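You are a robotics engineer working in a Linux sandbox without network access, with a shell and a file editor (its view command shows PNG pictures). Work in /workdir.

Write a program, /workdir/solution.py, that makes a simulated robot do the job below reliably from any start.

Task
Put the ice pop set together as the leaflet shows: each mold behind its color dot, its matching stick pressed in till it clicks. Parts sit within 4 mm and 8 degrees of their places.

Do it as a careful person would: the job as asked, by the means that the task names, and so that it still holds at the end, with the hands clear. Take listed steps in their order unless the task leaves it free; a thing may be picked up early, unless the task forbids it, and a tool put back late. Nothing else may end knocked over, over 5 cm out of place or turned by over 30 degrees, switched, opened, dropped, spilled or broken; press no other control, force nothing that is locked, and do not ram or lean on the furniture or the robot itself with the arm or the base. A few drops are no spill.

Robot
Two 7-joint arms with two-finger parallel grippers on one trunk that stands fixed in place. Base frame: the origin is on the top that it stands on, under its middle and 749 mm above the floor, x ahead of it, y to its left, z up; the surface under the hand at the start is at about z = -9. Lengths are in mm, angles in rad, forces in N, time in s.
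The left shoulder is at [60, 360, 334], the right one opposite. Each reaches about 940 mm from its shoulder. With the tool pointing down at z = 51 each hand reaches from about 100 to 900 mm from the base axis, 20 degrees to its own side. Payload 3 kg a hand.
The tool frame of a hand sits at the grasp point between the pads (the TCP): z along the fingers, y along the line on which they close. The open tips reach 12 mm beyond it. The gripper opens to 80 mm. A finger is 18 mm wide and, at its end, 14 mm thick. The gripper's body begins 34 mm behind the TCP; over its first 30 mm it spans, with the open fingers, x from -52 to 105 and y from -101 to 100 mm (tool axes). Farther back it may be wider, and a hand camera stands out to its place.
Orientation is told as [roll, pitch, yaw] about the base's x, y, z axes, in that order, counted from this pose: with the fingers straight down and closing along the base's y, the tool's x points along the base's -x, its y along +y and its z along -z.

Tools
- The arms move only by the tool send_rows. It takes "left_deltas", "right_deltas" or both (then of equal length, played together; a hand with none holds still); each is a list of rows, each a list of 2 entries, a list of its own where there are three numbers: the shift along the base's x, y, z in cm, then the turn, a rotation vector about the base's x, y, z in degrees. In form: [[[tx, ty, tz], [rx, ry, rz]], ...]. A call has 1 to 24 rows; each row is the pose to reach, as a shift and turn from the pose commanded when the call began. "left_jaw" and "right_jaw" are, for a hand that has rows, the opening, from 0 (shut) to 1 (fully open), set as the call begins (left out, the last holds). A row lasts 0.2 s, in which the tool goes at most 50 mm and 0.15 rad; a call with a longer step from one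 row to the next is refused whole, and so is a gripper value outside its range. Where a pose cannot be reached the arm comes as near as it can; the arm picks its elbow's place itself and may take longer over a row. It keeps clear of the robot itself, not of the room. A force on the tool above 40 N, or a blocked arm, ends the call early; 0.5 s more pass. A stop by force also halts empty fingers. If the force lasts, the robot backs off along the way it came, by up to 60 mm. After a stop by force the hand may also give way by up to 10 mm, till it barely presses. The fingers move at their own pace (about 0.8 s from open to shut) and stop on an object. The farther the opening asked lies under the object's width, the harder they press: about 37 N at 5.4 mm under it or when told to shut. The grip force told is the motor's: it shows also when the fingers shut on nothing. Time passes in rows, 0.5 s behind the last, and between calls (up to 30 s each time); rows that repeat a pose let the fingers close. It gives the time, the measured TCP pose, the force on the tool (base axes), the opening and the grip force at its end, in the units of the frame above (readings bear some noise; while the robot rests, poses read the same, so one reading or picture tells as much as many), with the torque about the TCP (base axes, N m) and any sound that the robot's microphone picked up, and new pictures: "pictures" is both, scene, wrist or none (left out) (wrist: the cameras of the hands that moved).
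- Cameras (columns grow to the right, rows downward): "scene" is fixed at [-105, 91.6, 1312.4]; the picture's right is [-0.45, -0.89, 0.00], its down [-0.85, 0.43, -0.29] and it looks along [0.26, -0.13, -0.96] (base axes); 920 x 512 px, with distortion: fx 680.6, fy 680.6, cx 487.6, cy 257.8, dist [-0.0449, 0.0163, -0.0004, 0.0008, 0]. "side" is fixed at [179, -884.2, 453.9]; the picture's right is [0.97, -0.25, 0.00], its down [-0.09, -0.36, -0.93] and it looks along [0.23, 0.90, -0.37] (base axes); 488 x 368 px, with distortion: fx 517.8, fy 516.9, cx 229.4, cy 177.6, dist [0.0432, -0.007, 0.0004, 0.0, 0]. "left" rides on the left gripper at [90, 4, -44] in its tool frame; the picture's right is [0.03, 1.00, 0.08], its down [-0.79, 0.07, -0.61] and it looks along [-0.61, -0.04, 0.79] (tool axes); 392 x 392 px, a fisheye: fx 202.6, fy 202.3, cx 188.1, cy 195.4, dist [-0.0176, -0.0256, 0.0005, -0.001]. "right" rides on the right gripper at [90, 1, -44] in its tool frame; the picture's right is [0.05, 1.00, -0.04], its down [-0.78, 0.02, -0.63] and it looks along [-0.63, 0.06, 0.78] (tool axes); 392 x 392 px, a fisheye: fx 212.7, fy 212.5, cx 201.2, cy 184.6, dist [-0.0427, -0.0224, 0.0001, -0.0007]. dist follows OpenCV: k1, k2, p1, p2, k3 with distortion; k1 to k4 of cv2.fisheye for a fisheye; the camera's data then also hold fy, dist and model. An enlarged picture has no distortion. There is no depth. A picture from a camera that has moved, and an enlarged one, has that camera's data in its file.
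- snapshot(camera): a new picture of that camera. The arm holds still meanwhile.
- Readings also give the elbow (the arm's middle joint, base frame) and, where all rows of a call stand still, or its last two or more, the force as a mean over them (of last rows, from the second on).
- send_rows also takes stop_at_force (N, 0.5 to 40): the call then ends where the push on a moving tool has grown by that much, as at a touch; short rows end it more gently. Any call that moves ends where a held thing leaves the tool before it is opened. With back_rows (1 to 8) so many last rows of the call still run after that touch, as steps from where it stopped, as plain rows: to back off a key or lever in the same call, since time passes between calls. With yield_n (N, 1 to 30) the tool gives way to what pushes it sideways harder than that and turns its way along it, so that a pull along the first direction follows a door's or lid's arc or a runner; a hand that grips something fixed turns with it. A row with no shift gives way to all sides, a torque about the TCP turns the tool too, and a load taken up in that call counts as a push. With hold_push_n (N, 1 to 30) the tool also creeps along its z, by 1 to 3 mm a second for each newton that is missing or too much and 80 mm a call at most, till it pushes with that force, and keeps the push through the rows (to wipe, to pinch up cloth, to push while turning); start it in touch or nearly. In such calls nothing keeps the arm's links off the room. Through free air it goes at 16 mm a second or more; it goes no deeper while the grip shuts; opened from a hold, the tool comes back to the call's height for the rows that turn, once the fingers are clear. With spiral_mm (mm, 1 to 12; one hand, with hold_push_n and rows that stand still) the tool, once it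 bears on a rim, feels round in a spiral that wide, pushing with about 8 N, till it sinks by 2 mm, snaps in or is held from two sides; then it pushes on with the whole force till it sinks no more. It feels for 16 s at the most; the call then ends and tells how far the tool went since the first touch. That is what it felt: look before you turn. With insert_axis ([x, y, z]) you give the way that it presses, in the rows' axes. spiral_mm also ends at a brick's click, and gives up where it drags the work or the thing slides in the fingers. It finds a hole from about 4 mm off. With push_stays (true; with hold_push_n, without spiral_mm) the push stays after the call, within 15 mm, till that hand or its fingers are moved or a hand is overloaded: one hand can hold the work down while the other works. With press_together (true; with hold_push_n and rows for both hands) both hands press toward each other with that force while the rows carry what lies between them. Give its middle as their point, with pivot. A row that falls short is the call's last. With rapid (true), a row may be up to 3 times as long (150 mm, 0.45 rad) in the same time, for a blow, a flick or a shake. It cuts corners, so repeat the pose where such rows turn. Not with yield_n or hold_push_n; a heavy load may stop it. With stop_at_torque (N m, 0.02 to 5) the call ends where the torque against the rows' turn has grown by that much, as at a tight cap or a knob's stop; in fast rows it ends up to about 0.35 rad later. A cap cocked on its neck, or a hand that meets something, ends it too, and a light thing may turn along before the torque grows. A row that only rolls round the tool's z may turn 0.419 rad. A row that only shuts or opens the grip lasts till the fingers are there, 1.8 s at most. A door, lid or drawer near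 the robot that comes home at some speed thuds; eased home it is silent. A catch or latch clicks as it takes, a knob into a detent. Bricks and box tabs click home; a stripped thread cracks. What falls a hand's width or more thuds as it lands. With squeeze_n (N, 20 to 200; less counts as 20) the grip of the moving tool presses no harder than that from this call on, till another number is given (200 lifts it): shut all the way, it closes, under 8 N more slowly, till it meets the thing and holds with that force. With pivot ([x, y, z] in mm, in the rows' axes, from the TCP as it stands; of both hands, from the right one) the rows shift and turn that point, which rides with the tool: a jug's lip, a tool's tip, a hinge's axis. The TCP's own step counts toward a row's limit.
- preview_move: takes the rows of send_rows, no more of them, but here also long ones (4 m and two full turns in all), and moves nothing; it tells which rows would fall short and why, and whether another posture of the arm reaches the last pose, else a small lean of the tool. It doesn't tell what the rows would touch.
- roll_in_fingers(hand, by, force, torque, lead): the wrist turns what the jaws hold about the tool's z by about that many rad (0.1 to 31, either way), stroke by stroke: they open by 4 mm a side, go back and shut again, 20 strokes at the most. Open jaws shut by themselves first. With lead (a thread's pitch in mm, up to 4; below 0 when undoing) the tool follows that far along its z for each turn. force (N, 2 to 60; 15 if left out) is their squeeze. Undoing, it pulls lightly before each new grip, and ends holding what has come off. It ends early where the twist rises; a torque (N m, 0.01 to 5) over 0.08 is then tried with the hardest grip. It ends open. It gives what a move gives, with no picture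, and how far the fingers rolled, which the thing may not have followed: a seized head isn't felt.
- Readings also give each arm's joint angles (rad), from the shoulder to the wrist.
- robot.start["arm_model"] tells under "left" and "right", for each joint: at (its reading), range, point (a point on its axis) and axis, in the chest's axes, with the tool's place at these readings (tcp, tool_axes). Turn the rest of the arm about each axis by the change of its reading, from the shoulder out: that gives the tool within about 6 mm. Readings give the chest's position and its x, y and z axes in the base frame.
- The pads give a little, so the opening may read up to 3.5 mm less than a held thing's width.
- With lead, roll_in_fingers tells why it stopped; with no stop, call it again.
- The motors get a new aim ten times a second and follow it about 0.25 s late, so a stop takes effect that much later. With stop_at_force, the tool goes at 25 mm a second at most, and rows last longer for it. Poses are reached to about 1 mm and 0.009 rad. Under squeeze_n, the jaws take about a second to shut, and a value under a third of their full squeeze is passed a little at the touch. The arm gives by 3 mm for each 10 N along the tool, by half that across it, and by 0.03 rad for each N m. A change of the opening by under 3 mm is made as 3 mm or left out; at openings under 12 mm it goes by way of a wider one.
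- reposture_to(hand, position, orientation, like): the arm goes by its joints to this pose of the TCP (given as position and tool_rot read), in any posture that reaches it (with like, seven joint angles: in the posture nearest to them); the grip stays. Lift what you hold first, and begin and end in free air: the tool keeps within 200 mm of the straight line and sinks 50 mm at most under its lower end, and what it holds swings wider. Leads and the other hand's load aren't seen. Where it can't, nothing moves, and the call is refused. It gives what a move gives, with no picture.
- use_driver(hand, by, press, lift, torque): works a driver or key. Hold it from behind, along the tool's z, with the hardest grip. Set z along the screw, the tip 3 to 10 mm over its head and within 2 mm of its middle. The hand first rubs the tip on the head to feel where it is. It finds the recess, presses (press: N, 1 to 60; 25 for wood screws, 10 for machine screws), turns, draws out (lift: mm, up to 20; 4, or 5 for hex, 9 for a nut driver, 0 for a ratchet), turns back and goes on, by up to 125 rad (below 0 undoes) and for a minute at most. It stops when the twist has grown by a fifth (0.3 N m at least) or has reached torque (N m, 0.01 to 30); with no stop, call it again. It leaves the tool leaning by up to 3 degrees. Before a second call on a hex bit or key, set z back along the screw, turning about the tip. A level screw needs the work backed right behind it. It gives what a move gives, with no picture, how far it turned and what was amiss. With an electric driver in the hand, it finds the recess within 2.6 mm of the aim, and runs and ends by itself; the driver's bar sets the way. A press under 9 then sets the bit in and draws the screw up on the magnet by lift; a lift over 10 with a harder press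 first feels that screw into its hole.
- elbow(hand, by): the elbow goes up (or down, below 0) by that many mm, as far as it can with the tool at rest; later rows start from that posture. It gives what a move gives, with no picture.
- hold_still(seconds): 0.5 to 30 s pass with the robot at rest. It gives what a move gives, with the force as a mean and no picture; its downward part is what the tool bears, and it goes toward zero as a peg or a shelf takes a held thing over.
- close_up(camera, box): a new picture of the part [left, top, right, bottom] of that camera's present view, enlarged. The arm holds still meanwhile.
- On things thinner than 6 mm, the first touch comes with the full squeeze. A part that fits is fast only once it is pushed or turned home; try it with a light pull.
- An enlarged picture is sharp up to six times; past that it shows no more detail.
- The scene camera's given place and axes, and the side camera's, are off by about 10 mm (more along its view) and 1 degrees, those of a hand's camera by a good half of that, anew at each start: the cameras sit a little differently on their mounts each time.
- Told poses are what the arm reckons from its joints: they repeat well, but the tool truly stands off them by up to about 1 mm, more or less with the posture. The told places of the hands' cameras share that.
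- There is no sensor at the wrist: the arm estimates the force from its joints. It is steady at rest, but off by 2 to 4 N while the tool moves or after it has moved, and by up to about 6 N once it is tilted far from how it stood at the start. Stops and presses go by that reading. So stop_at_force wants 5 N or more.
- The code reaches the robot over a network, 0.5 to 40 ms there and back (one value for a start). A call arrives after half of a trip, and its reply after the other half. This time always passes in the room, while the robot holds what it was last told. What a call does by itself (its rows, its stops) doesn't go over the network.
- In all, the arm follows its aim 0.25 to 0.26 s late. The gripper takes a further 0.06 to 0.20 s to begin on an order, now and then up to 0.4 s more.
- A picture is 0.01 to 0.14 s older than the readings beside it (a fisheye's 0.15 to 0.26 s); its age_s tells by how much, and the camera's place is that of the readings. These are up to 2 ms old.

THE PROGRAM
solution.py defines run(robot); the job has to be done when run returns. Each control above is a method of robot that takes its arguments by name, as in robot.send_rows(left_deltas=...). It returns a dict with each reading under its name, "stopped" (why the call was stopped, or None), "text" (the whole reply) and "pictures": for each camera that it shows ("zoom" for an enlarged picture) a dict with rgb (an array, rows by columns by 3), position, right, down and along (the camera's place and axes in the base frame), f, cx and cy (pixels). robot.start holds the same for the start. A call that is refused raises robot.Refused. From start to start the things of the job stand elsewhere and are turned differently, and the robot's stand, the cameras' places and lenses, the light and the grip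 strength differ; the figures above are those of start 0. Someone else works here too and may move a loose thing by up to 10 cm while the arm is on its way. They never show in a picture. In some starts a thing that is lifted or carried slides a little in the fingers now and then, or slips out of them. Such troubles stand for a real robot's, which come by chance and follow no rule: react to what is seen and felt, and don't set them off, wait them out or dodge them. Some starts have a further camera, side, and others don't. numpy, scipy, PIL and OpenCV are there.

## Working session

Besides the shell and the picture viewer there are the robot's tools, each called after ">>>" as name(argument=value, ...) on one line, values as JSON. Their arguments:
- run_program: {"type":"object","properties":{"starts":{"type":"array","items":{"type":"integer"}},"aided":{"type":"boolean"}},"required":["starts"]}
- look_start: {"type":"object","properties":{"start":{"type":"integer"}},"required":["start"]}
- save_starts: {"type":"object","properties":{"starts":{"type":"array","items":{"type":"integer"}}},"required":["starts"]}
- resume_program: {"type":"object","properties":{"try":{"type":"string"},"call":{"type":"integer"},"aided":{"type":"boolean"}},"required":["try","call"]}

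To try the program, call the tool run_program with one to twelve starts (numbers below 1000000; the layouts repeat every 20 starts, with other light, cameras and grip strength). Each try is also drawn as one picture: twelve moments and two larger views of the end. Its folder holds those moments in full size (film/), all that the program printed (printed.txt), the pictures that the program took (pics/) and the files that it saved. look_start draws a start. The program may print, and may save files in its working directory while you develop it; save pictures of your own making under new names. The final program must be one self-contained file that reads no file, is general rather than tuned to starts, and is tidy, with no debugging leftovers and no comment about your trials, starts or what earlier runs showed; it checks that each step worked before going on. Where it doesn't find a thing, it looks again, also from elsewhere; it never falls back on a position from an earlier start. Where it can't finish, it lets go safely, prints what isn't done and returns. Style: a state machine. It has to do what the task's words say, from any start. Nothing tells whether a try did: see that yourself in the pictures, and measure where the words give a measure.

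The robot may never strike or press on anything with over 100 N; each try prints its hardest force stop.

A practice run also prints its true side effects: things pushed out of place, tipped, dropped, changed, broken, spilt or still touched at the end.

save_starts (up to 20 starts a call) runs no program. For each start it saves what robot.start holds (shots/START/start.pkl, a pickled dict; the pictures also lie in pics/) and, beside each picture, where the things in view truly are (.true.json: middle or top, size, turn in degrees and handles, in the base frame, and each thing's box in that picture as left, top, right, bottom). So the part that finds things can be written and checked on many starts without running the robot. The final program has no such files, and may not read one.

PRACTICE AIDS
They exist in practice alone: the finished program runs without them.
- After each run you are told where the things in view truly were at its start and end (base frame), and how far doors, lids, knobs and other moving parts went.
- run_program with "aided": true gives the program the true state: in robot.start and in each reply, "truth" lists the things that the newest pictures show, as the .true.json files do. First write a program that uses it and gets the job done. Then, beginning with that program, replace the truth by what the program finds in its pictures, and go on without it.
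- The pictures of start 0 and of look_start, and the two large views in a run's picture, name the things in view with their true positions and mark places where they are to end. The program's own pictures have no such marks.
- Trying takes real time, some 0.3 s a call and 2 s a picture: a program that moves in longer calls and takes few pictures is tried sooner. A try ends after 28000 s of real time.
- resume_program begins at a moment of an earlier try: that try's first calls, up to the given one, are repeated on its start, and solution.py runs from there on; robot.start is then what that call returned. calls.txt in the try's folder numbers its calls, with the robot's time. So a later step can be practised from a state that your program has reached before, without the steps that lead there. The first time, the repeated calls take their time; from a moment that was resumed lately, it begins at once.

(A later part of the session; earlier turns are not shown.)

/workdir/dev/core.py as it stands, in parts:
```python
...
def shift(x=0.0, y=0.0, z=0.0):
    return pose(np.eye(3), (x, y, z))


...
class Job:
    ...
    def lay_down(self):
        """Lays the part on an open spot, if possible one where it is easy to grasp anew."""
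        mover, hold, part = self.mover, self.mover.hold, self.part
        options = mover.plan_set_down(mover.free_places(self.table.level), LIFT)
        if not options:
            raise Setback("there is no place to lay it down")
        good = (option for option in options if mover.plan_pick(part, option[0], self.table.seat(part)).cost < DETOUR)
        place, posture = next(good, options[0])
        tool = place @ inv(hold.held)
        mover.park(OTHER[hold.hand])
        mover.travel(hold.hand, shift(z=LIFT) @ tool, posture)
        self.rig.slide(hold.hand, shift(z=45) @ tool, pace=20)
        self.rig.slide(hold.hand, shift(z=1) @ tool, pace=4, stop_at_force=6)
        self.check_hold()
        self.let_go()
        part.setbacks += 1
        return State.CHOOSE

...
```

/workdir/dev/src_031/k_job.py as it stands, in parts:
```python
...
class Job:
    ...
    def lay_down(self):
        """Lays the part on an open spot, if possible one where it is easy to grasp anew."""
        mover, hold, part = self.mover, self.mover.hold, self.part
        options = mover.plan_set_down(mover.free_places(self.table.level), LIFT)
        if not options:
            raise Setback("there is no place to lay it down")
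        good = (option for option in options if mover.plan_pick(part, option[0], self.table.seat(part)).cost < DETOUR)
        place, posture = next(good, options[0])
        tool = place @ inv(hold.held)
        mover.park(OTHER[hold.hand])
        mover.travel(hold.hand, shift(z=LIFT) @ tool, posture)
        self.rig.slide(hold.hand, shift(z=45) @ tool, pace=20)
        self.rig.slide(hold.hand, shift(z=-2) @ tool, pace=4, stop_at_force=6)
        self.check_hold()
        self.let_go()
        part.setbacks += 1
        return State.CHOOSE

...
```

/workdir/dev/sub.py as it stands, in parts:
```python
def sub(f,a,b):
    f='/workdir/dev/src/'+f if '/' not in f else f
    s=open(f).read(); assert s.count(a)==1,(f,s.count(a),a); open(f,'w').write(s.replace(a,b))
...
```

```bash
cd /workdir/dev; python - <<'E'
from sub import *
sub('k_job.py',"shift(z=-2) @ tool, pace=4, stop_at_force=6)","shift(z=1) @ tool, pace=4, stop_at_force=6)")
E
cd ..; dev/build.sh; rm -rf dev/src_037; cp -r dev/src dev/src_037; cmp solution.py dev/core.py && python -m py_compile solution.py && echo plain-ok; awk 'length>120' solution.py | wc -l; grep -n -i "truth\|pickle\|imwrite\|debug\|drag\|/workdir" solution.py; diff dev/solution_028.py solution.py
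```

```text
plain-ok
0
701c701
<             steps = np.clip((sample(blurred, inner) - sample(blurred, outer)) / 0.15, -1, 1)
---
>             steps = np.maximum(np.tanh((sample(blurred, inner) - sample(blurred, outer)) / 0.08), -0.3)
1075a1076,1087
> @functools.cache
> def pushing_stances():
>     """Poses of shut fingers behind a part whose top is at the origin and that is to go along x, and their costs."""
>     stances = grid(range(18, 80, 7), range(0, 360, 15), (0, 20, -20, 40, -40), (0, 20, -20))
>     tools = []
>     for back, yaw, pitch, roll in stances:
>         tool = turn(Z, yaw) @ DOWN @ turn(Y, pitch) @ turn(X, roll) @ shift(z=-8)
>         tools.append(shift(-back, 0, -8 - corners(put(tool, finger_boxes(0)))[:, 2].min()) @ tool)
>     back, yaw, pitch, roll = abs(stances.T)
>     return np.array(tools), back / 8 + (pitch + roll) / 20 + 2 * abs(np.sin(np.radians(yaw)))
> 
> 
1303,1304c1315,1316
<     def plan_drag(self, part, seat, level):
<         """How shut fingers can draw a part to where it can be picked: hand, first and last pose, posture; or None."""
---
>     def plan_push(self, part, seat, level):
>         """How shut fingers can push a part to where it can be picked: hand, first and last pose, posture; or None."""
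1309,1321c1321,1337
<         top = shift(*plumb[hidden(plumb[0], plumb, padded(boxes, -1)).argmax()])
<         leans = grid(range(0, 360, 15), (0, 20, -20, 40, -40), (0, 20, -20))
<         starts = np.array([top @ turn(Z, yaw) @ DOWN @ turn(Y, pitch) @ turn(X, roll) for yaw, pitch, roll in leans])
<         # The fingertips bear on the part with their lowest corner.
<         lowest = np.clip(-100 * starts[:, 2, :3], (-9, -14, 11), (9, 14, 11))
<         starts = np.array([start @ shift(*-corner) for start, corner in zip(starts, lowest)])
<         hands = sorted(HANDS, key=lambda hand: -SIDE[hand] * top[1, 3])
<         for way, hand in itertools.product(self.ways_out(part, level)[:30], hands):
<             strokes = joined([[shift(z=LIFT)], way[::2], [shift(z=LIFT) @ way[-1]]]) @ starts[:, None]
<             around = self.around(hand, but=[part])
<             room = self.hand_room(hand, strokes, hand_boxes(0), around).min(1)
<             costs = tightness(room - 1) + abs(leans[:, 1:]).sum(1) / 20
<             if np.isfinite(costs.min()):
---
>         top = plumb[hidden(plumb[0], plumb, padded(boxes, -1)).argmax()]
> 
>         @functools.cache
>         def behind(hand, heading):
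>             tools, costs = pushing_stances()
>             tools = facing(Z, np.array(heading), top) @ tools
>             costs = costs + tightness(self.hand_room(hand, tools, hand_boxes(0), self.around(hand)) - 1)
>             best = np.argsort(costs)[:150]
>             return tools[best], costs[best]
> 
>         hands = sorted(HANDS, key=lambda hand: -SIDE[hand] * top[1])
>         for way, hand in itertools.product(self.ways_out(part, level), hands):
>             starts, costs = behind(hand, tuple(unit(way[-1, :3, 3]).round(3)))
>             if np.isfinite(costs[0]):
>                 strokes = joined([[shift(z=LIFT)], way[::2], [shift(z=LIFT) @ way[-1]]]) @ starts[:, None]
>                 around = self.around(hand, but=[part])
>                 costs = costs + tightness(self.hand_room(hand, strokes, hand_boxes(0), around).min(1) - 1)
1474c1490,1491
<             score, frame, scale = find_panel(view, TRAY_RIM, guess, 130, 45, 0.2)
---
>             finds = (find_panel(view, TRAY_RIM, guess, reach, 45, 0.1) for reach in (50, 130))
>             score, frame, scale = max(finds, key=lambda found: found[0])
1832c1849
<         """Draws a part that no hand can grasp into the open with the fingertips, or else takes a neighbour away."""
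---
>         """Pushes a part that no hand can grasp into the open, from its side, or else takes a neighbour away."""
1834,1836c1851,1853
<         drag = mover.plan_drag(part, table.seat(part), table.level)
<         if drag is None:
<             part.setbacks += 1
---
>         part.setbacks += 1
>         push = mover.plan_push(part, table.seat(part), table.level)
>         if push is None:
1839c1856
<         hand, start, end, posture = drag
---
>         hand, start, end, posture = push
1843,1847c1860
<         rig.slide(hand, shift(z=25) @ start, pace=20)
<         rig.slide(hand, shift(z=-6) @ start, pace=2, stop_at_force=6)
<         rig.slide(hand, shift(z=-1.5) @ rig.tool(hand))
<         rig.slide(hand, end @ inv(start) @ rig.aim(hand), pace=8, stop_at_force=15)
<         rig.slide(hand, shift(z=LIFT) @ rig.aim(hand), pace=20)
---
>         rig.slide(hand, shift(z=55) @ start, pace=20)
1849c1862,1868
<         part.setbacks += 1
---
>         if not rig.slide(hand, start, pace=3, stop_at_force=6):
>             rig.slide(hand, shift(z=2) @ rig.tool(hand))
>         if not within(start, rig.tool(hand), 7, 5):
>             raise Setback("the fingers didn't get down beside it")
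>         rig.slide(hand, end @ inv(start) @ rig.aim(hand), pace=4, stop_at_force=12)
>         rig.slide(hand, shift(*5 * unit((start - end)[:3, 3])) @ rig.aim(hand))
>         rig.slide(hand, shift(z=LIFT) @ rig.aim(hand), pace=20)
1898a1918,1921
>         # Fingers that have met the tray's rim may be deep enough for a shallower grasp.
>         grasp = min((other for other in part.grasps if other.opening == grasp.opening),
>                     key=lambda other: sum(apart(place @ other.tool, rig.tool(hand))))
>         tool = place @ grasp.tool
1971c1994
<         self.rig.slide(hold.hand, shift(z=-2) @ tool, pace=4, stop_at_force=6)
---
>         self.rig.slide(hold.hand, shift(z=1) @ tool, pace=4, stop_at_force=6)
```

```bash
cd /workdir; cmp solution.py dev/core.py && echo same; wc -l solution.py; python3 -m py_compile solution.py && echo ok; ls runs | tail -5
```

```text
same
2116 solution.py
ok
032_start105
033_start105
034_start58
035_start81
036_start47
```

>>> run_program(starts=[110,111,112,113,114,115,116,117,118,119])

```text
start 110: the program ran to its end; ended at 979 s after 728 calls; force stops 1, the hardest at 40 N; side effects: none; picture: runs/037_start110/film.png
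truly, at the start (base frame, mm): ice pop stand middle [380.0, -5.0, 17.0], turned 168.0 degrees; red ice pop mold middle [351.0, 283.0, 8.0], turned 76.0 degrees; orange ice pop mold middle [503.0, 320.0, 8.0], turned 58.0 degrees; yellow ice pop mold middle [446.0, 184.0, 8.0], turned -109.0 degrees; green ice pop mold middle [460.0, 259.0, 8.0], turned 61.0 degrees; blue ice pop mold middle [326.0, 215.0, 8.0], turned -105.0 degrees; purple ice pop mold middle [371.0, 365.0, 8.0], turned 76.0 degrees; red ice pop stick middle [229.0, -318.0, 58.0], turned -93.0 degrees; orange ice pop stick middle [342.0, -191.0, 58.0], turned -85.0 degrees; yellow ice pop stick middle [314.0, -335.0, 58.0], turned 64.0 degrees; green ice pop stick middle [328.0, -263.0, 58.0], turned -106.0 degrees; blue ice pop stick middle [243.0, -246.0, 58.0], turned 79.0 degrees; purple ice pop stick middle [257.0, -174.0, 58.0], turned -101.0 degrees; leaflet middle [614.0, -24.0, 124.0], turned -103.0 degrees; bamboo drying board middle [285.0, -255.0, 26.0], turned -101.0 degrees; mold tray middle [412.0, 268.0, -2.0], turned -104.0 degrees
truly, at the end (base frame, mm): ice pop stand middle [380.0, -5.0, 17.0], turned 168.0 degrees; red ice pop mold middle [443.0, -51.0, 42.0], turned -11.0 degrees; orange ice pop mold middle [373.0, -38.0, 42.0], turned -12.0 degrees; yellow ice pop mold middle [305.0, -23.0, 42.0], turned -11.0 degrees; green ice pop mold middle [457.0, 14.0, 42.0], turned -12.0 degrees; blue ice pop mold middle [386.0, 29.0, 42.0], turned -12.0 degrees; purple ice pop mold middle [317.0, 43.0, 42.0], turned -12.0 degrees; red ice pop stick middle [444.0, -52.0, 78.0], turned -11.0 degrees; orange ice pop stick middle [373.0, -39.0, 78.0], turned -12.0 degrees; yellow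 ice pop stick middle [304.0, -23.0, 78.0], turned 169.0 degrees; green ice pop stick middle [457.0, 14.0, 78.0], turned 168.0 degrees; blue ice pop stick middle [387.0, 28.0, 78.0], turned -12.0 degrees; purple ice pop stick middle [317.0, 43.0, 78.0], turned -13.0 degrees
All molds are in the stand and all sticks have clicked.

start 111: the program ran to its end; ended at 974 s after 682 calls; force stops 0; side effects: none; picture: runs/037_start111/film.png
truly, at the start (base frame, mm): ice pop stand middle [362.0, -120.0, 14.0], turned 6.0 degrees; red ice pop mold middle [264.0, 196.0, 6.0], turned 96.0 degrees; orange ice pop mold middle [380.0, 116.0, 6.0], turned 94.0 degrees; yellow ice pop mold middle [382.0, 200.0, 6.0], turned -83.0 degrees; green ice pop mold middle [278.0, 101.0, 6.0], turned 130.0 degrees; blue ice pop mold middle [400.0, 280.0, 6.0], turned -132.0 degrees; purple ice pop mold middle [255.0, 282.0, 6.0], turned 96.0 degrees; red ice pop stick middle [323.0, -296.0, 52.0], turned 111.0 degrees; orange ice pop stick middle [357.0, -426.0, 52.0], turned 112.0 degrees; yellow ice pop stick middle [400.0, -276.0, 52.0], turned 105.0 degrees; green ice pop stick middle [433.0, -407.0, 52.0], turned -81.0 degrees; blue ice pop stick middle [417.0, -341.0, 52.0], turned -90.0 degrees; purple ice pop stick middle [340.0, -361.0, 52.0], turned 110.0 degrees; leaflet middle [613.0, -26.0, 123.0], turned -87.0 degrees; bamboo drying board middle [378.0, -351.0, 22.0], turned -75.0 degrees
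truly, at the end (base frame, mm): ice pop stand middle [362.0, -120.0, 14.0], turned 6.0 degrees; red ice pop mold middle [293.0, -97.0, 37.0], turned -174.0 degrees; orange ice pop mold middle [359.0, -88.0, 37.0], turned 6.0 degrees; yellow ice pop mold middle [423.0, -81.0, 37.0], turned 6.0 degrees; green ice pop mold middle [299.0, -158.0, 37.0], turned -174.0 degrees; blue ice pop mold middle [364.0, -150.0, 37.0], turned 6.0 degrees; purple ice pop mold middle [430.0, -143.0, 37.0], turned 6.0 degrees; red ice pop stick middle [293.0, -97.0, 70.0], turned -173.0 degrees; orange ice pop stick middle [359.0, -88.0, 70.0], turned -174.0 degrees; yellow ice pop stick middle [423.0, -81.0, 70.0], turned -174.0 degrees; green ice pop stick middle [300.0, -158.0, 70.0], turned 6.0 degrees; blue ice pop stick middle [365.0, -150.0, 70.0], turned 6.0 degrees; purple ice pop stick middle [430.0, -143.0, 70.0], turned -174.0 degrees; bamboo drying board middle [378.0, -351.0, 22.0], turned -75.0 degrees
All molds are in the stand and all sticks have clicked.

start 112: the program ran to its end; ended at 1000 s after 729 calls; force stops 0; side effects: none; picture: runs/037_start112/film.png
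truly, at the start (base frame, mm): ice pop stand middle [361.0, -81.0, 21.0], turned -75.0 degrees; red ice pop mold middle [249.0, 171.0, 12.0], turned 98.0 degrees; orange ice pop mold middle [359.0, 187.0, 12.0], turned 82.0 degrees; yellow ice pop mold middle [350.0, 256.0, 12.0], turned -92.0 degrees; green ice pop mold middle [245.0, 94.0, 12.0], turned 96.0 degrees; blue ice pop mold middle [370.0, 105.0, 12.0], turned -74.0 degrees; purple ice pop mold middle [238.0, 250.0, 12.0], turned 98.0 degrees; red ice pop stick middle [387.0, -281.0, 62.0], turned -88.0 degrees; orange ice pop stick middle [407.0, -351.0, 62.0], turned 106.0 degrees; yellow ice pop stick middle [427.0, -421.0, 62.0], turned 96.0 degrees; green ice pop stick middle [325.0, -375.0, 62.0], turned 88.0 degrees; blue ice pop stick middle [345.0, -445.0, 62.0], turned -84.0 degrees; purple ice pop stick middle [304.0, -305.0, 62.0], turned 106.0 degrees; leaflet middle [593.0, -93.0, 128.0], turned -81.0 degrees; bamboo drying board middle [366.0, -363.0, 30.0], turned -74.0 degrees; mold tray middle [308.0, 179.0, 3.0], turned -82.0 degrees
truly, at the end (base frame, mm): ice pop stand middle [363.0, -80.0, 21.0], turned -75.0 degrees; red ice pop mold middle [377.0, -4.0, 46.0], turned 105.0 degrees; orange ice pop mold middle [396.0, -71.0, 46.0], turned 105.0 degrees; yellow ice pop mold middle [414.0, -139.0, 46.0], turned 105.0 degrees; green ice pop mold middle [313.0, -20.0, 46.0], turned 105.0 degrees; blue ice pop mold middle [332.0, -89.0, 46.0], turned 105.0 degrees; purple ice pop mold middle [349.0, -158.0, 46.0], turned 105.0 degrees; red ice pop stick middle [377.0, -3.0, 81.0], turned -75.0 degrees; orange ice pop stick middle [395.0, -70.0, 81.0], turned 105.0 degrees;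 yellow ice pop stick middle [414.0, -138.0, 81.0], turned 105.0 degrees; green ice pop stick middle [313.0, -19.0, 81.0], turned -75.0 degrees; blue ice pop stick middle [331.0, -88.0, 81.0], turned 105.0 degrees; purple ice pop stick middle [350.0, -158.0, 81.0], turned 105.0 degrees; bamboo drying board middle [366.0, -363.0, 30.0], turned -74.0 degrees
orange mold, check: the orange mold doesn't sit right
All molds are in the stand and all sticks have clicked.

start 113: the program ran to its end; ended at 963 s after 696 calls; force stops 0; side effects: none; picture: runs/037_start113/film.png
truly, at the start (base frame, mm): ice pop stand middle [316.0, -154.0, 23.0], turned 35.0 degrees; red ice pop mold middle [256.0, 158.0, 14.0], turned 100.0 degrees; orange ice pop mold middle [394.0, 180.0, 14.0], turned 7.0 degrees; yellow ice pop mold middle [287.0, 74.0, 14.0], turned -8.0 degrees; green ice pop mold middle [361.0, 276.0, 14.0], turned 105.0 degrees; blue ice pop mold middle [391.0, 86.0, 14.0], turned -79.0 degrees; purple ice pop mold middle [241.0, 245.0, 14.0], turned 100.0 degrees; red ice pop stick middle [462.0, -437.0, 64.0], turned 98.0 degrees; orange ice pop stick middle [443.0, -292.0, 64.0], turned 98.0 degrees; yellow ice pop stick middle [357.0, -303.0, 64.0], turned -75.0 degrees; green ice pop stick middle [377.0, -448.0, 64.0], turned 98.0 degrees; blue ice pop stick middle [367.0, -376.0, 64.0], turned 98.0 degrees; purple ice pop stick middle [452.0, -364.0, 64.0], turned 98.0 degrees; bamboo drying board middle [410.0, -370.0, 32.0], turned -82.0 degrees; leaflet middle [624.0, -62.0, 130.0], turned -82.0 degrees
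truly, at the end (base frame, mm): ice pop stand middle [316.0, -154.0, 23.0], turned 35.0 degrees; red ice pop mold middle [239.0, -167.0, 48.0], turned 36.0 degrees; orange ice pop mold middle [296.0, -126.0, 48.0], turned 35.0 degrees; yellow ice pop mold middle [355.0, -86.0, 48.0], turned 35.0 degrees; green ice pop mold middle [278.0, -223.0, 48.0], turned 36.0 degrees; blue ice pop mold middle [335.0, -182.0, 48.0], turned 36.0 degrees; purple ice pop mold middle [394.0, -140.0, 48.0], turned -144.0 degrees; red ice pop stick middle [239.0, -167.0, 84.0], turned -144.0 degrees; orange ice pop stick middle [297.0, -125.0, 84.0], turned 36.0 degrees; yellow ice pop stick middle [356.0, -86.0, 84.0], turned 35.0 degrees; green ice pop stick middle [279.0, -222.0, 84.0], turned -144.0 degrees; blue ice pop stick middle [336.0, -181.0, 84.0], turned -144.0 degrees; purple ice pop stick middle [394.0, -139.0, 84.0], turned -144.0 degrees; bamboo drying board middle [410.0, -370.0, 32.0], turned -82.0 degrees
All molds are in the stand and all sticks have clicked.

start 114: the program ran to its end; ended at 1406 s after 921 calls; force stops 0; side effects: none; picture: runs/037_start114/film.png
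truly, at the start (base frame, mm): ice pop stand middle [297.0, 24.0, 14.0], turned 13.0 degrees; red ice pop mold middle [258.0, 305.0, 6.0], turned 98.0 degrees; orange ice pop mold middle [364.0, 399.0, 6.0], turned -82.0 degrees; yellow ice pop mold middle [366.0, 303.0, 6.0], turned 94.0 degrees; green ice pop mold middle [386.0, 233.0, 6.0], turned -84.0 degrees; blue ice pop mold middle [283.0, 227.0, 6.0], turned 95.0 degrees; purple ice pop mold middle [247.0, 383.0, 6.0], turned 98.0 degrees; red ice pop stick middle [324.0, -174.0, 51.0], turned 99.0 degrees; orange ice pop stick middle [411.0, -226.0, 51.0], turned -81.0 degrees; yellow ice pop stick middle [400.0, -161.0, 51.0], turned -91.0 degrees; green ice pop stick middle [346.0, -304.0, 51.0], turned -81.0 degrees; blue ice pop stick middle [422.0, -291.0, 51.0], turned -81.0 degrees; purple ice pop stick middle [335.0, -239.0, 51.0], turned -68.0 degrees; leaflet middle [609.0, 31.0, 123.0], turned -79.0 degrees; mold tray middle [317.0, 313.0, -2.0], turned -82.0 degrees; bamboo drying board middle [373.0, -232.0, 21.0], turned -81.0 degrees
truly, at the end (base frame, mm): ice pop stand middle [297.0, 25.0, 14.0], turned 13.0 degrees; red ice pop mold middle [229.0, 40.0, 36.0], turned 13.0 degrees; orange ice pop mold middle [291.0, 55.0, 36.0], turned 13.0 degrees; yellow ice pop mold middle [354.0, 69.0, 36.0], turned 13.0 degrees; green ice pop mold middle [241.0, -19.0, 36.0], turned 13.0 degrees; blue ice pop mold middle [303.0, -4.0, 36.0], turned -167.0 degrees; purple ice pop mold middle [366.0, 10.0, 36.0], turned -167.0 degrees; red ice pop stick middle [229.0, 40.0, 68.0], turned -168.0 degrees; orange ice pop stick middle [291.0, 55.0, 68.0], turned 13.0 degrees; yellow ice pop stick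 middle [354.0, 69.0, 68.0], turned 13.0 degrees; green ice pop stick middle [242.0, -19.0, 68.0], turned -167.0 degrees; blue ice pop stick middle [304.0, -4.0, 68.0], turned 13.0 degrees; purple ice pop stick middle [366.0, 10.0, 68.0], turned 13.0 degrees
red mold, pick: it left the fingers
purple mold, pick: it left the fingers
purple mold, pick: it left the fingers
All molds are in the stand and all sticks have clicked.

start 115: the program ran to its end; ended at 998 s after 679 calls; force stops 0; side effects: none; picture: runs/037_start115/film.png
truly, at the start (base frame, mm): ice pop stand middle [278.0, -99.0, 18.0], turned 151.0 degrees; red ice pop mold middle [285.0, 210.0, 10.0], turned 87.0 degrees; orange ice pop mold middle [300.0, 113.0, 10.0], turned 173.0 degrees; yellow ice pop mold middle [420.0, 98.0, 10.0], turned -92.0 degrees; green ice pop mold middle [433.0, 188.0, 10.0], turned -93.0 degrees; blue ice pop mold middle [427.0, 282.0, 10.0], turned 1.0 degrees; purple ice pop mold middle [290.0, 294.0, 10.0], turned 87.0 degrees; red ice pop stick middle [352.0, -340.0, 54.0], turned 81.0 degrees; orange ice pop stick middle [277.0, -328.0, 54.0], turned 77.0 degrees; yellow ice pop stick middle [287.0, -263.0, 54.0], turned 81.0 degrees; green ice pop stick middle [362.0, -275.0, 54.0], turned 80.0 degrees; blue ice pop stick middle [266.0, -392.0, 54.0], turned 81.0 degrees; purple ice pop stick middle [342.0, -404.0, 54.0], turned 81.0 degrees; bamboo drying board middle [314.0, -334.0, 25.0], turned -99.0 degrees; leaflet middle [602.0, -75.0, 127.0], turned -93.0 degrees; mold tray middle [348.0, 206.0, 2.0], turned -93.0 degrees
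truly, at the end (base frame, mm): ice pop stand middle [278.0, -99.0, 18.0], turned 151.0 degrees; red ice pop mold middle [320.0, -156.0, 40.0], turned -29.0 degrees; orange ice pop mold middle [263.0, -124.0, 40.0], turned 151.0 degrees; yellow ice pop mold middle [207.0, -94.0, 40.0], turned 151.0 degrees; green ice pop mold middle [349.0, -104.0, 40.0], turned -30.0 degrees; blue ice pop mold middle [292.0, -73.0, 40.0], turned -31.0 degrees; purple ice pop mold middle [237.0, -41.0, 40.0], turned 151.0 degrees; red ice pop stick middle [320.0, -156.0, 71.0], turned -30.0 degrees; orange ice pop stick middle [264.0, -125.0, 71.0], turned -29.0 degrees; yellow ice pop stick middle [208.0, -94.0, 71.0], turned 150.0 degrees; green ice pop stick middle [348.0, -104.0, 71.0], turned 150.0 degrees; blue ice pop stick middle [293.0, -73.0, 72.0], turned 149.0 degrees; purple ice pop stick middle [238.0, -42.0, 71.0], turned 151.0 degrees; bamboo drying board middle [314.0, -334.0, 25.0], turned -99.0 degrees
All molds are in the stand and all sticks have clicked.

start 116: the program ran to its end; ended at 1015 s after 715 calls; force stops 0; side effects: none; picture: runs/037_start116/film.png
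truly, at the start (base frame, mm): ice pop stand middle [256.0, -39.0, 21.0], turned -163.0 degrees; red ice pop mold middle [320.0, 275.0, 13.0], turned 77.0 degrees; orange ice pop mold middle [448.0, 324.0, 13.0], turned 67.0 degrees; yellow ice pop mold middle [420.0, 186.0, 13.0], turned -78.0 degrees; green ice pop mold middle [312.0, 185.0, 13.0], turned -170.0 degrees; blue ice pop mold middle [459.0, 252.0, 13.0], turned -115.0 degrees; purple ice pop mold middle [339.0, 360.0, 13.0], turned 77.0 degrees; red ice pop stick middle [239.0, -257.0, 59.0], turned -99.0 degrees; orange ice pop stick middle [298.0, -345.0, 59.0], turned 64.0 degrees; yellow ice pop stick middle [334.0, -213.0, 59.0], turned 74.0 degrees; green ice pop stick middle [257.0, -192.0, 59.0], turned 74.0 degrees; blue ice pop stick middle [316.0, -279.0, 59.0], turned -123.0 degrees; purple ice pop stick middle [220.0, -323.0, 59.0], turned -106.0 degrees; leaflet middle [567.0, -66.0, 130.0], turned -102.0 degrees; bamboo drying board middle [277.0, -268.0, 29.0], turned -106.0 degrees; mold tray middle [383.0, 261.0, 4.0], turned -103.0 degrees
truly, at the end (base frame, mm): ice pop stand middle [256.0, -39.0, 21.0], turned -163.0 degrees; red ice pop mold middle [329.0, -49.0, 44.0], turned -164.0 degrees; orange ice pop mold middle [264.0, -69.0, 44.0], turned 17.0 degrees; yellow ice pop mold middle [202.0, -88.0, 44.0], turned 17.0 degrees; green ice pop mold middle [310.0, 11.0, 44.0], turned 17.0 degrees; blue ice pop mold middle [246.0, -9.0, 44.0], turned 17.0 degrees; purple ice pop mold middle [183.0, -28.0, 44.0], turned 17.0 degrees; red ice pop stick middle [330.0, -49.0, 77.0], turned 16.0 degrees; orange ice pop stick middle [264.0, -69.0, 77.0], turned 16.0 degrees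; yellow ice pop stick middle [203.0, -87.0, 77.0], turned 17.0 degrees; green ice pop stick middle [311.0, 11.0, 77.0], turned 18.0 degrees; blue ice pop stick middle [247.0, -9.0, 77.0], turned -163.0 degrees; purple ice pop stick middle [182.0, -28.0, 77.0], turned 17.0 degrees
purple mold, set_in: it met something on its way in
All molds are in the stand and all sticks have clicked.

start 117: the program ran to its end; ended at 1308 s after 856 calls; force stops 0; side effects: none; picture: runs/037_start117/film.png
truly, at the start (base frame, mm): ice pop stand middle [399.0, -49.0, 19.0], turned 179.0 degrees; red ice pop mold middle [247.0, 238.0, 10.0], turned 103.0 degrees; orange ice pop mold middle [350.0, 358.0, 10.0], turned 4.0 degrees; yellow ice pop mold middle [273.0, 167.0, 10.0], turned 98.0 degrees; green ice pop mold middle [390.0, 191.0, 10.0], turned 117.0 degrees; blue ice pop mold middle [388.0, 268.0, 10.0], turned -70.0 degrees; purple ice pop mold middle [228.0, 323.0, 10.0], turned 103.0 degrees; red ice pop stick middle [466.0, -249.0, 58.0], turned 111.0 degrees; orange ice pop stick middle [390.0, -278.0, 58.0], turned -62.0 degrees; yellow ice pop stick middle [366.0, -213.0, 58.0], turned 111.0 degrees; green ice pop stick middle [415.0, -343.0, 58.0], turned -69.0 degrees; blue ice pop stick middle [442.0, -185.0, 58.0], turned -69.0 degrees; purple ice pop stick middle [491.0, -314.0, 58.0], turned 101.0 degrees; leaflet middle [626.0, 36.0, 127.0], turned -77.0 degrees; bamboo drying board middle [428.0, -264.0, 27.0], turned -69.0 degrees
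truly, at the end (base frame, mm): ice pop stand middle [399.0, -49.0, 19.0], turned 179.0 degrees; red ice pop mold middle [466.0, -81.0, 42.0], turned -1.0 degrees; orange ice pop mold middle [397.0, -80.0, 42.0], turned -1.0 degrees; yellow ice pop mold middle [330.0, -78.0, 42.0], turned -1.0 degrees; green ice pop mold middle [466.0, -18.0, 42.0], turned -2.0 degrees; blue ice pop mold middle [400.0, -17.0, 42.0], turned -1.0 degrees; purple ice pop mold middle [333.0, -16.0, 42.0], turned 179.0 degrees; red ice pop stick middle [466.0, -81.0, 76.0], turned 179.0 degrees; orange ice pop stick middle [398.0, -80.0, 76.0], turned -1.0 degrees; yellow ice pop stick middle [331.0, -78.0, 76.0], turned 179.0 degrees; green ice pop stick middle [466.0, -18.0, 76.0], turned -2.0 degrees; blue ice pop stick middle [400.0, -17.0, 76.0], turned -1.0 degrees; purple ice pop stick middle [333.0, -16.0, 76.0], turned 179.0 degrees
orange mold, approach: it isn't where it was
purple mold, pick: it left the fingers
purple mold, pick: it isn't where it was
All molds are in the stand and all sticks have clicked.

start 118: the program ran to its end; ended at 949 s after 703 calls; force stops 0; side effects: none; picture: runs/037_start118/film.png
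truly, at the start (base frame, mm): ice pop stand middle [310.0, -93.0, 22.0], turned 6.0 degrees; red ice pop mold middle [313.0, 226.0, 14.0], turned 88.0 degrees; orange ice pop mold middle [431.0, 129.0, 14.0], turned -87.0 degrees; yellow ice pop mold middle [427.0, 222.0, 14.0], turned -113.0 degrees; green ice pop mold middle [415.0, 299.0, 14.0], turned -93.0 degrees; blue ice pop mold middle [315.0, 137.0, 14.0], turned 89.0 degrees; purple ice pop mold middle [316.0, 303.0, 14.0], turned 88.0 degrees; red ice pop stick middle [401.0, -320.0, 60.0], turned 64.0 degrees; orange ice pop stick middle [383.0, -385.0, 60.0], turned 75.0 degrees; yellow ice pop stick middle [306.0, -364.0, 60.0], turned 58.0 degrees; green ice pop stick middle [324.0, -298.0, 60.0], turned -105.0 degrees; blue ice pop stick middle [419.0, -254.0, 60.0], turned 58.0 degrees; purple ice pop stick middle [342.0, -233.0, 60.0], turned 84.0 degrees; bamboo drying board middle [363.0, -309.0, 30.0], turned -105.0 degrees; leaflet middle [618.0, -112.0, 131.0], turned -91.0 degrees; mold tray middle [370.0, 224.0, 6.0], turned -92.0 degrees
truly, at the end (base frame, mm): ice pop stand middle [311.0, -93.0, 22.0], turned 6.0 degrees; red ice pop mold middle [243.0, -67.0, 45.0], turned -174.0 degrees; orange ice pop mold middle [307.0, -62.0, 45.0], turned 5.0 degrees; yellow ice pop mold middle [373.0, -56.0, 45.0], turned 6.0 degrees; green ice pop mold middle [249.0, -130.0, 45.0], turned 6.0 degrees; blue ice pop mold middle [314.0, -123.0, 45.0], turned -174.0 degrees; purple ice pop mold middle [379.0, -118.0, 45.0], turned -174.0 degrees; red ice pop stick middle [243.0, -67.0, 78.0], turned 6.0 degrees; orange ice pop stick middle [308.0, -62.0, 79.0], turned -176.0 degrees; yellow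 ice pop stick middle [374.0, -56.0, 79.0], turned 6.0 degrees; green ice pop stick middle [249.0, -130.0, 78.0], turned -174.0 degrees; blue ice pop stick middle [314.0, -123.0, 79.0], turned 6.0 degrees; purple ice pop stick middle [380.0, -118.0, 79.0], turned 6.0 degrees; bamboo drying board middle [362.0, -309.0, 30.0], turned -105.0 degrees
All molds are in the stand and all sticks have clicked.

start 119: the program ran to its end; ended at 1363 s after 876 calls; force stops 0; side effects: none; picture: runs/037_start119/film.png
truly, at the start (base frame, mm): ice pop stand middle [402.0, -37.0, 23.0], turned 92.0 degrees; red ice pop mold middle [262.0, 248.0, 14.0], turned 92.0 degrees; orange ice pop mold middle [256.0, 167.0, 14.0], turned -96.0 degrees; yellow ice pop mold middle [400.0, 344.0, 14.0], turned -58.0 degrees; green ice pop mold middle [405.0, 166.0, 14.0], turned -127.0 degrees; blue ice pop mold middle [402.0, 253.0, 14.0], turned 88.0 degrees; purple ice pop mold middle [259.0, 334.0, 14.0], turned 92.0 degrees; red ice pop stick middle [296.0, -301.0, 64.0], turned -84.0 degrees; orange ice pop stick middle [390.0, -364.0, 64.0], turned -84.0 degrees; yellow ice pop stick middle [382.0, -291.0, 64.0], turned 112.0 degrees; green ice pop stick middle [288.0, -228.0, 64.0], turned 96.0 degrees; blue ice pop stick middle [304.0, -374.0, 64.0], turned -68.0 degrees; purple ice pop stick middle [374.0, -218.0, 64.0], turned 101.0 degrees; mold tray middle [326.0, 250.0, 4.0], turned -88.0 degrees; leaflet middle [595.0, -15.0, 130.0], turned -89.0 degrees; bamboo drying board middle [339.0, -296.0, 32.0], turned -84.0 degrees
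truly, at the end (base frame, mm): ice pop stand middle [402.0, -37.0, 23.0], turned 92.0 degrees; red ice pop mold middle [371.0, -109.0, 48.0], turned 92.0 degrees; orange ice pop mold middle [369.0, -38.0, 48.0], turned 91.0 degrees; yellow ice pop mold middle [367.0, 32.0, 48.0], turned 92.0 degrees; green ice pop mold middle [438.0, -107.0, 48.0], turned -87.0 degrees; blue ice pop mold middle [435.0, -36.0, 48.0], turned 92.0 degrees; purple ice pop mold middle [433.0, 36.0, 48.0], turned 92.0 degrees; red ice pop stick middle [371.0, -110.0, 84.0], turned -88.0 degrees; orange ice pop stick middle [369.0, -37.0, 84.0], turned -89.0 degrees; yellow ice pop stick middle [367.0, 33.0, 84.0], turned -88.0 degrees; green ice pop stick middle [438.0, -107.0, 84.0], turned -87.0 degrees; blue ice pop stick middle [435.0, -36.0, 84.0], turned -87.0 degrees; purple ice pop stick middle [433.0, 36.0, 84.0], turned 92.0 degrees; bamboo drying board middle [339.0, -296.0, 32.0], turned -84.0 degrees
green mold, check: the green mold doesn't sit right
green mold, check: the green mold doesn't sit right
purple mold, check: the purple mold doesn't sit right
All molds are in the stand and all sticks have clicked.
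```

```bash
cd /workdir; ls runs/037_start110; ls runs/037_start110/film; for s in 110 111 112 113 114 115 116 117 118 119; do echo "== $s"; cat runs/037_start$s/printed.txt; grep -ci click runs/037_start$s/calls.txt; done; head -5 runs/037_start110/calls.txt | cut -c1-300; grep -n -i "force" runs/037_start110/calls.txt | cut -c1-200 | head
```

```text
calls.txt
film
film.png
pics
printed.txt
solution.py
00_0s.png
01_38s.png
02_74s.png
03_115s.png
04_173s.png
05_244s.png
06_313s.png
07_432s.png
08_593s.png
09_771s.png
10_855s.png
11_979s.png
== 110
All molds are in the stand and all sticks have clicked.
0
== 111
All molds are in the stand and all sticks have clicked.
0
== 112
orange mold, check: the orange mold doesn't sit right
All molds are in the stand and all sticks have clicked.
0
== 113
All molds are in the stand and all sticks have clicked.
0
== 114
red mold, pick: it left the fingers
purple mold, pick: it left the fingers
purple mold, pick: it left the fingers
All molds are in the stand and all sticks have clicked.
0
== 115
All molds are in the stand and all sticks have clicked.
0
== 116
purple mold, set_in: it met something on its way in
All molds are in the stand and all sticks have clicked.
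0
== 117
orange mold, approach: it isn't where it was
purple mold, pick: it left the fingers
purple mold, pick: it isn't where it was
All molds are in the stand and all sticks have clicked.
0
== 118
All molds are in the stand and all sticks have clicked.
0
== 119
green mold, check: the green mold doesn't sit right
green mold, check: the green mold doesn't sit right
purple mold, check: the purple mold doesn't sit right
All molds are in the stand and all sticks have clicked.
0
1 1.0 s send_rows
2 2.1 s send_rows
3 4.7 s reposture_to
4 7.7 s reposture_to
5 7.7 s close_up
```

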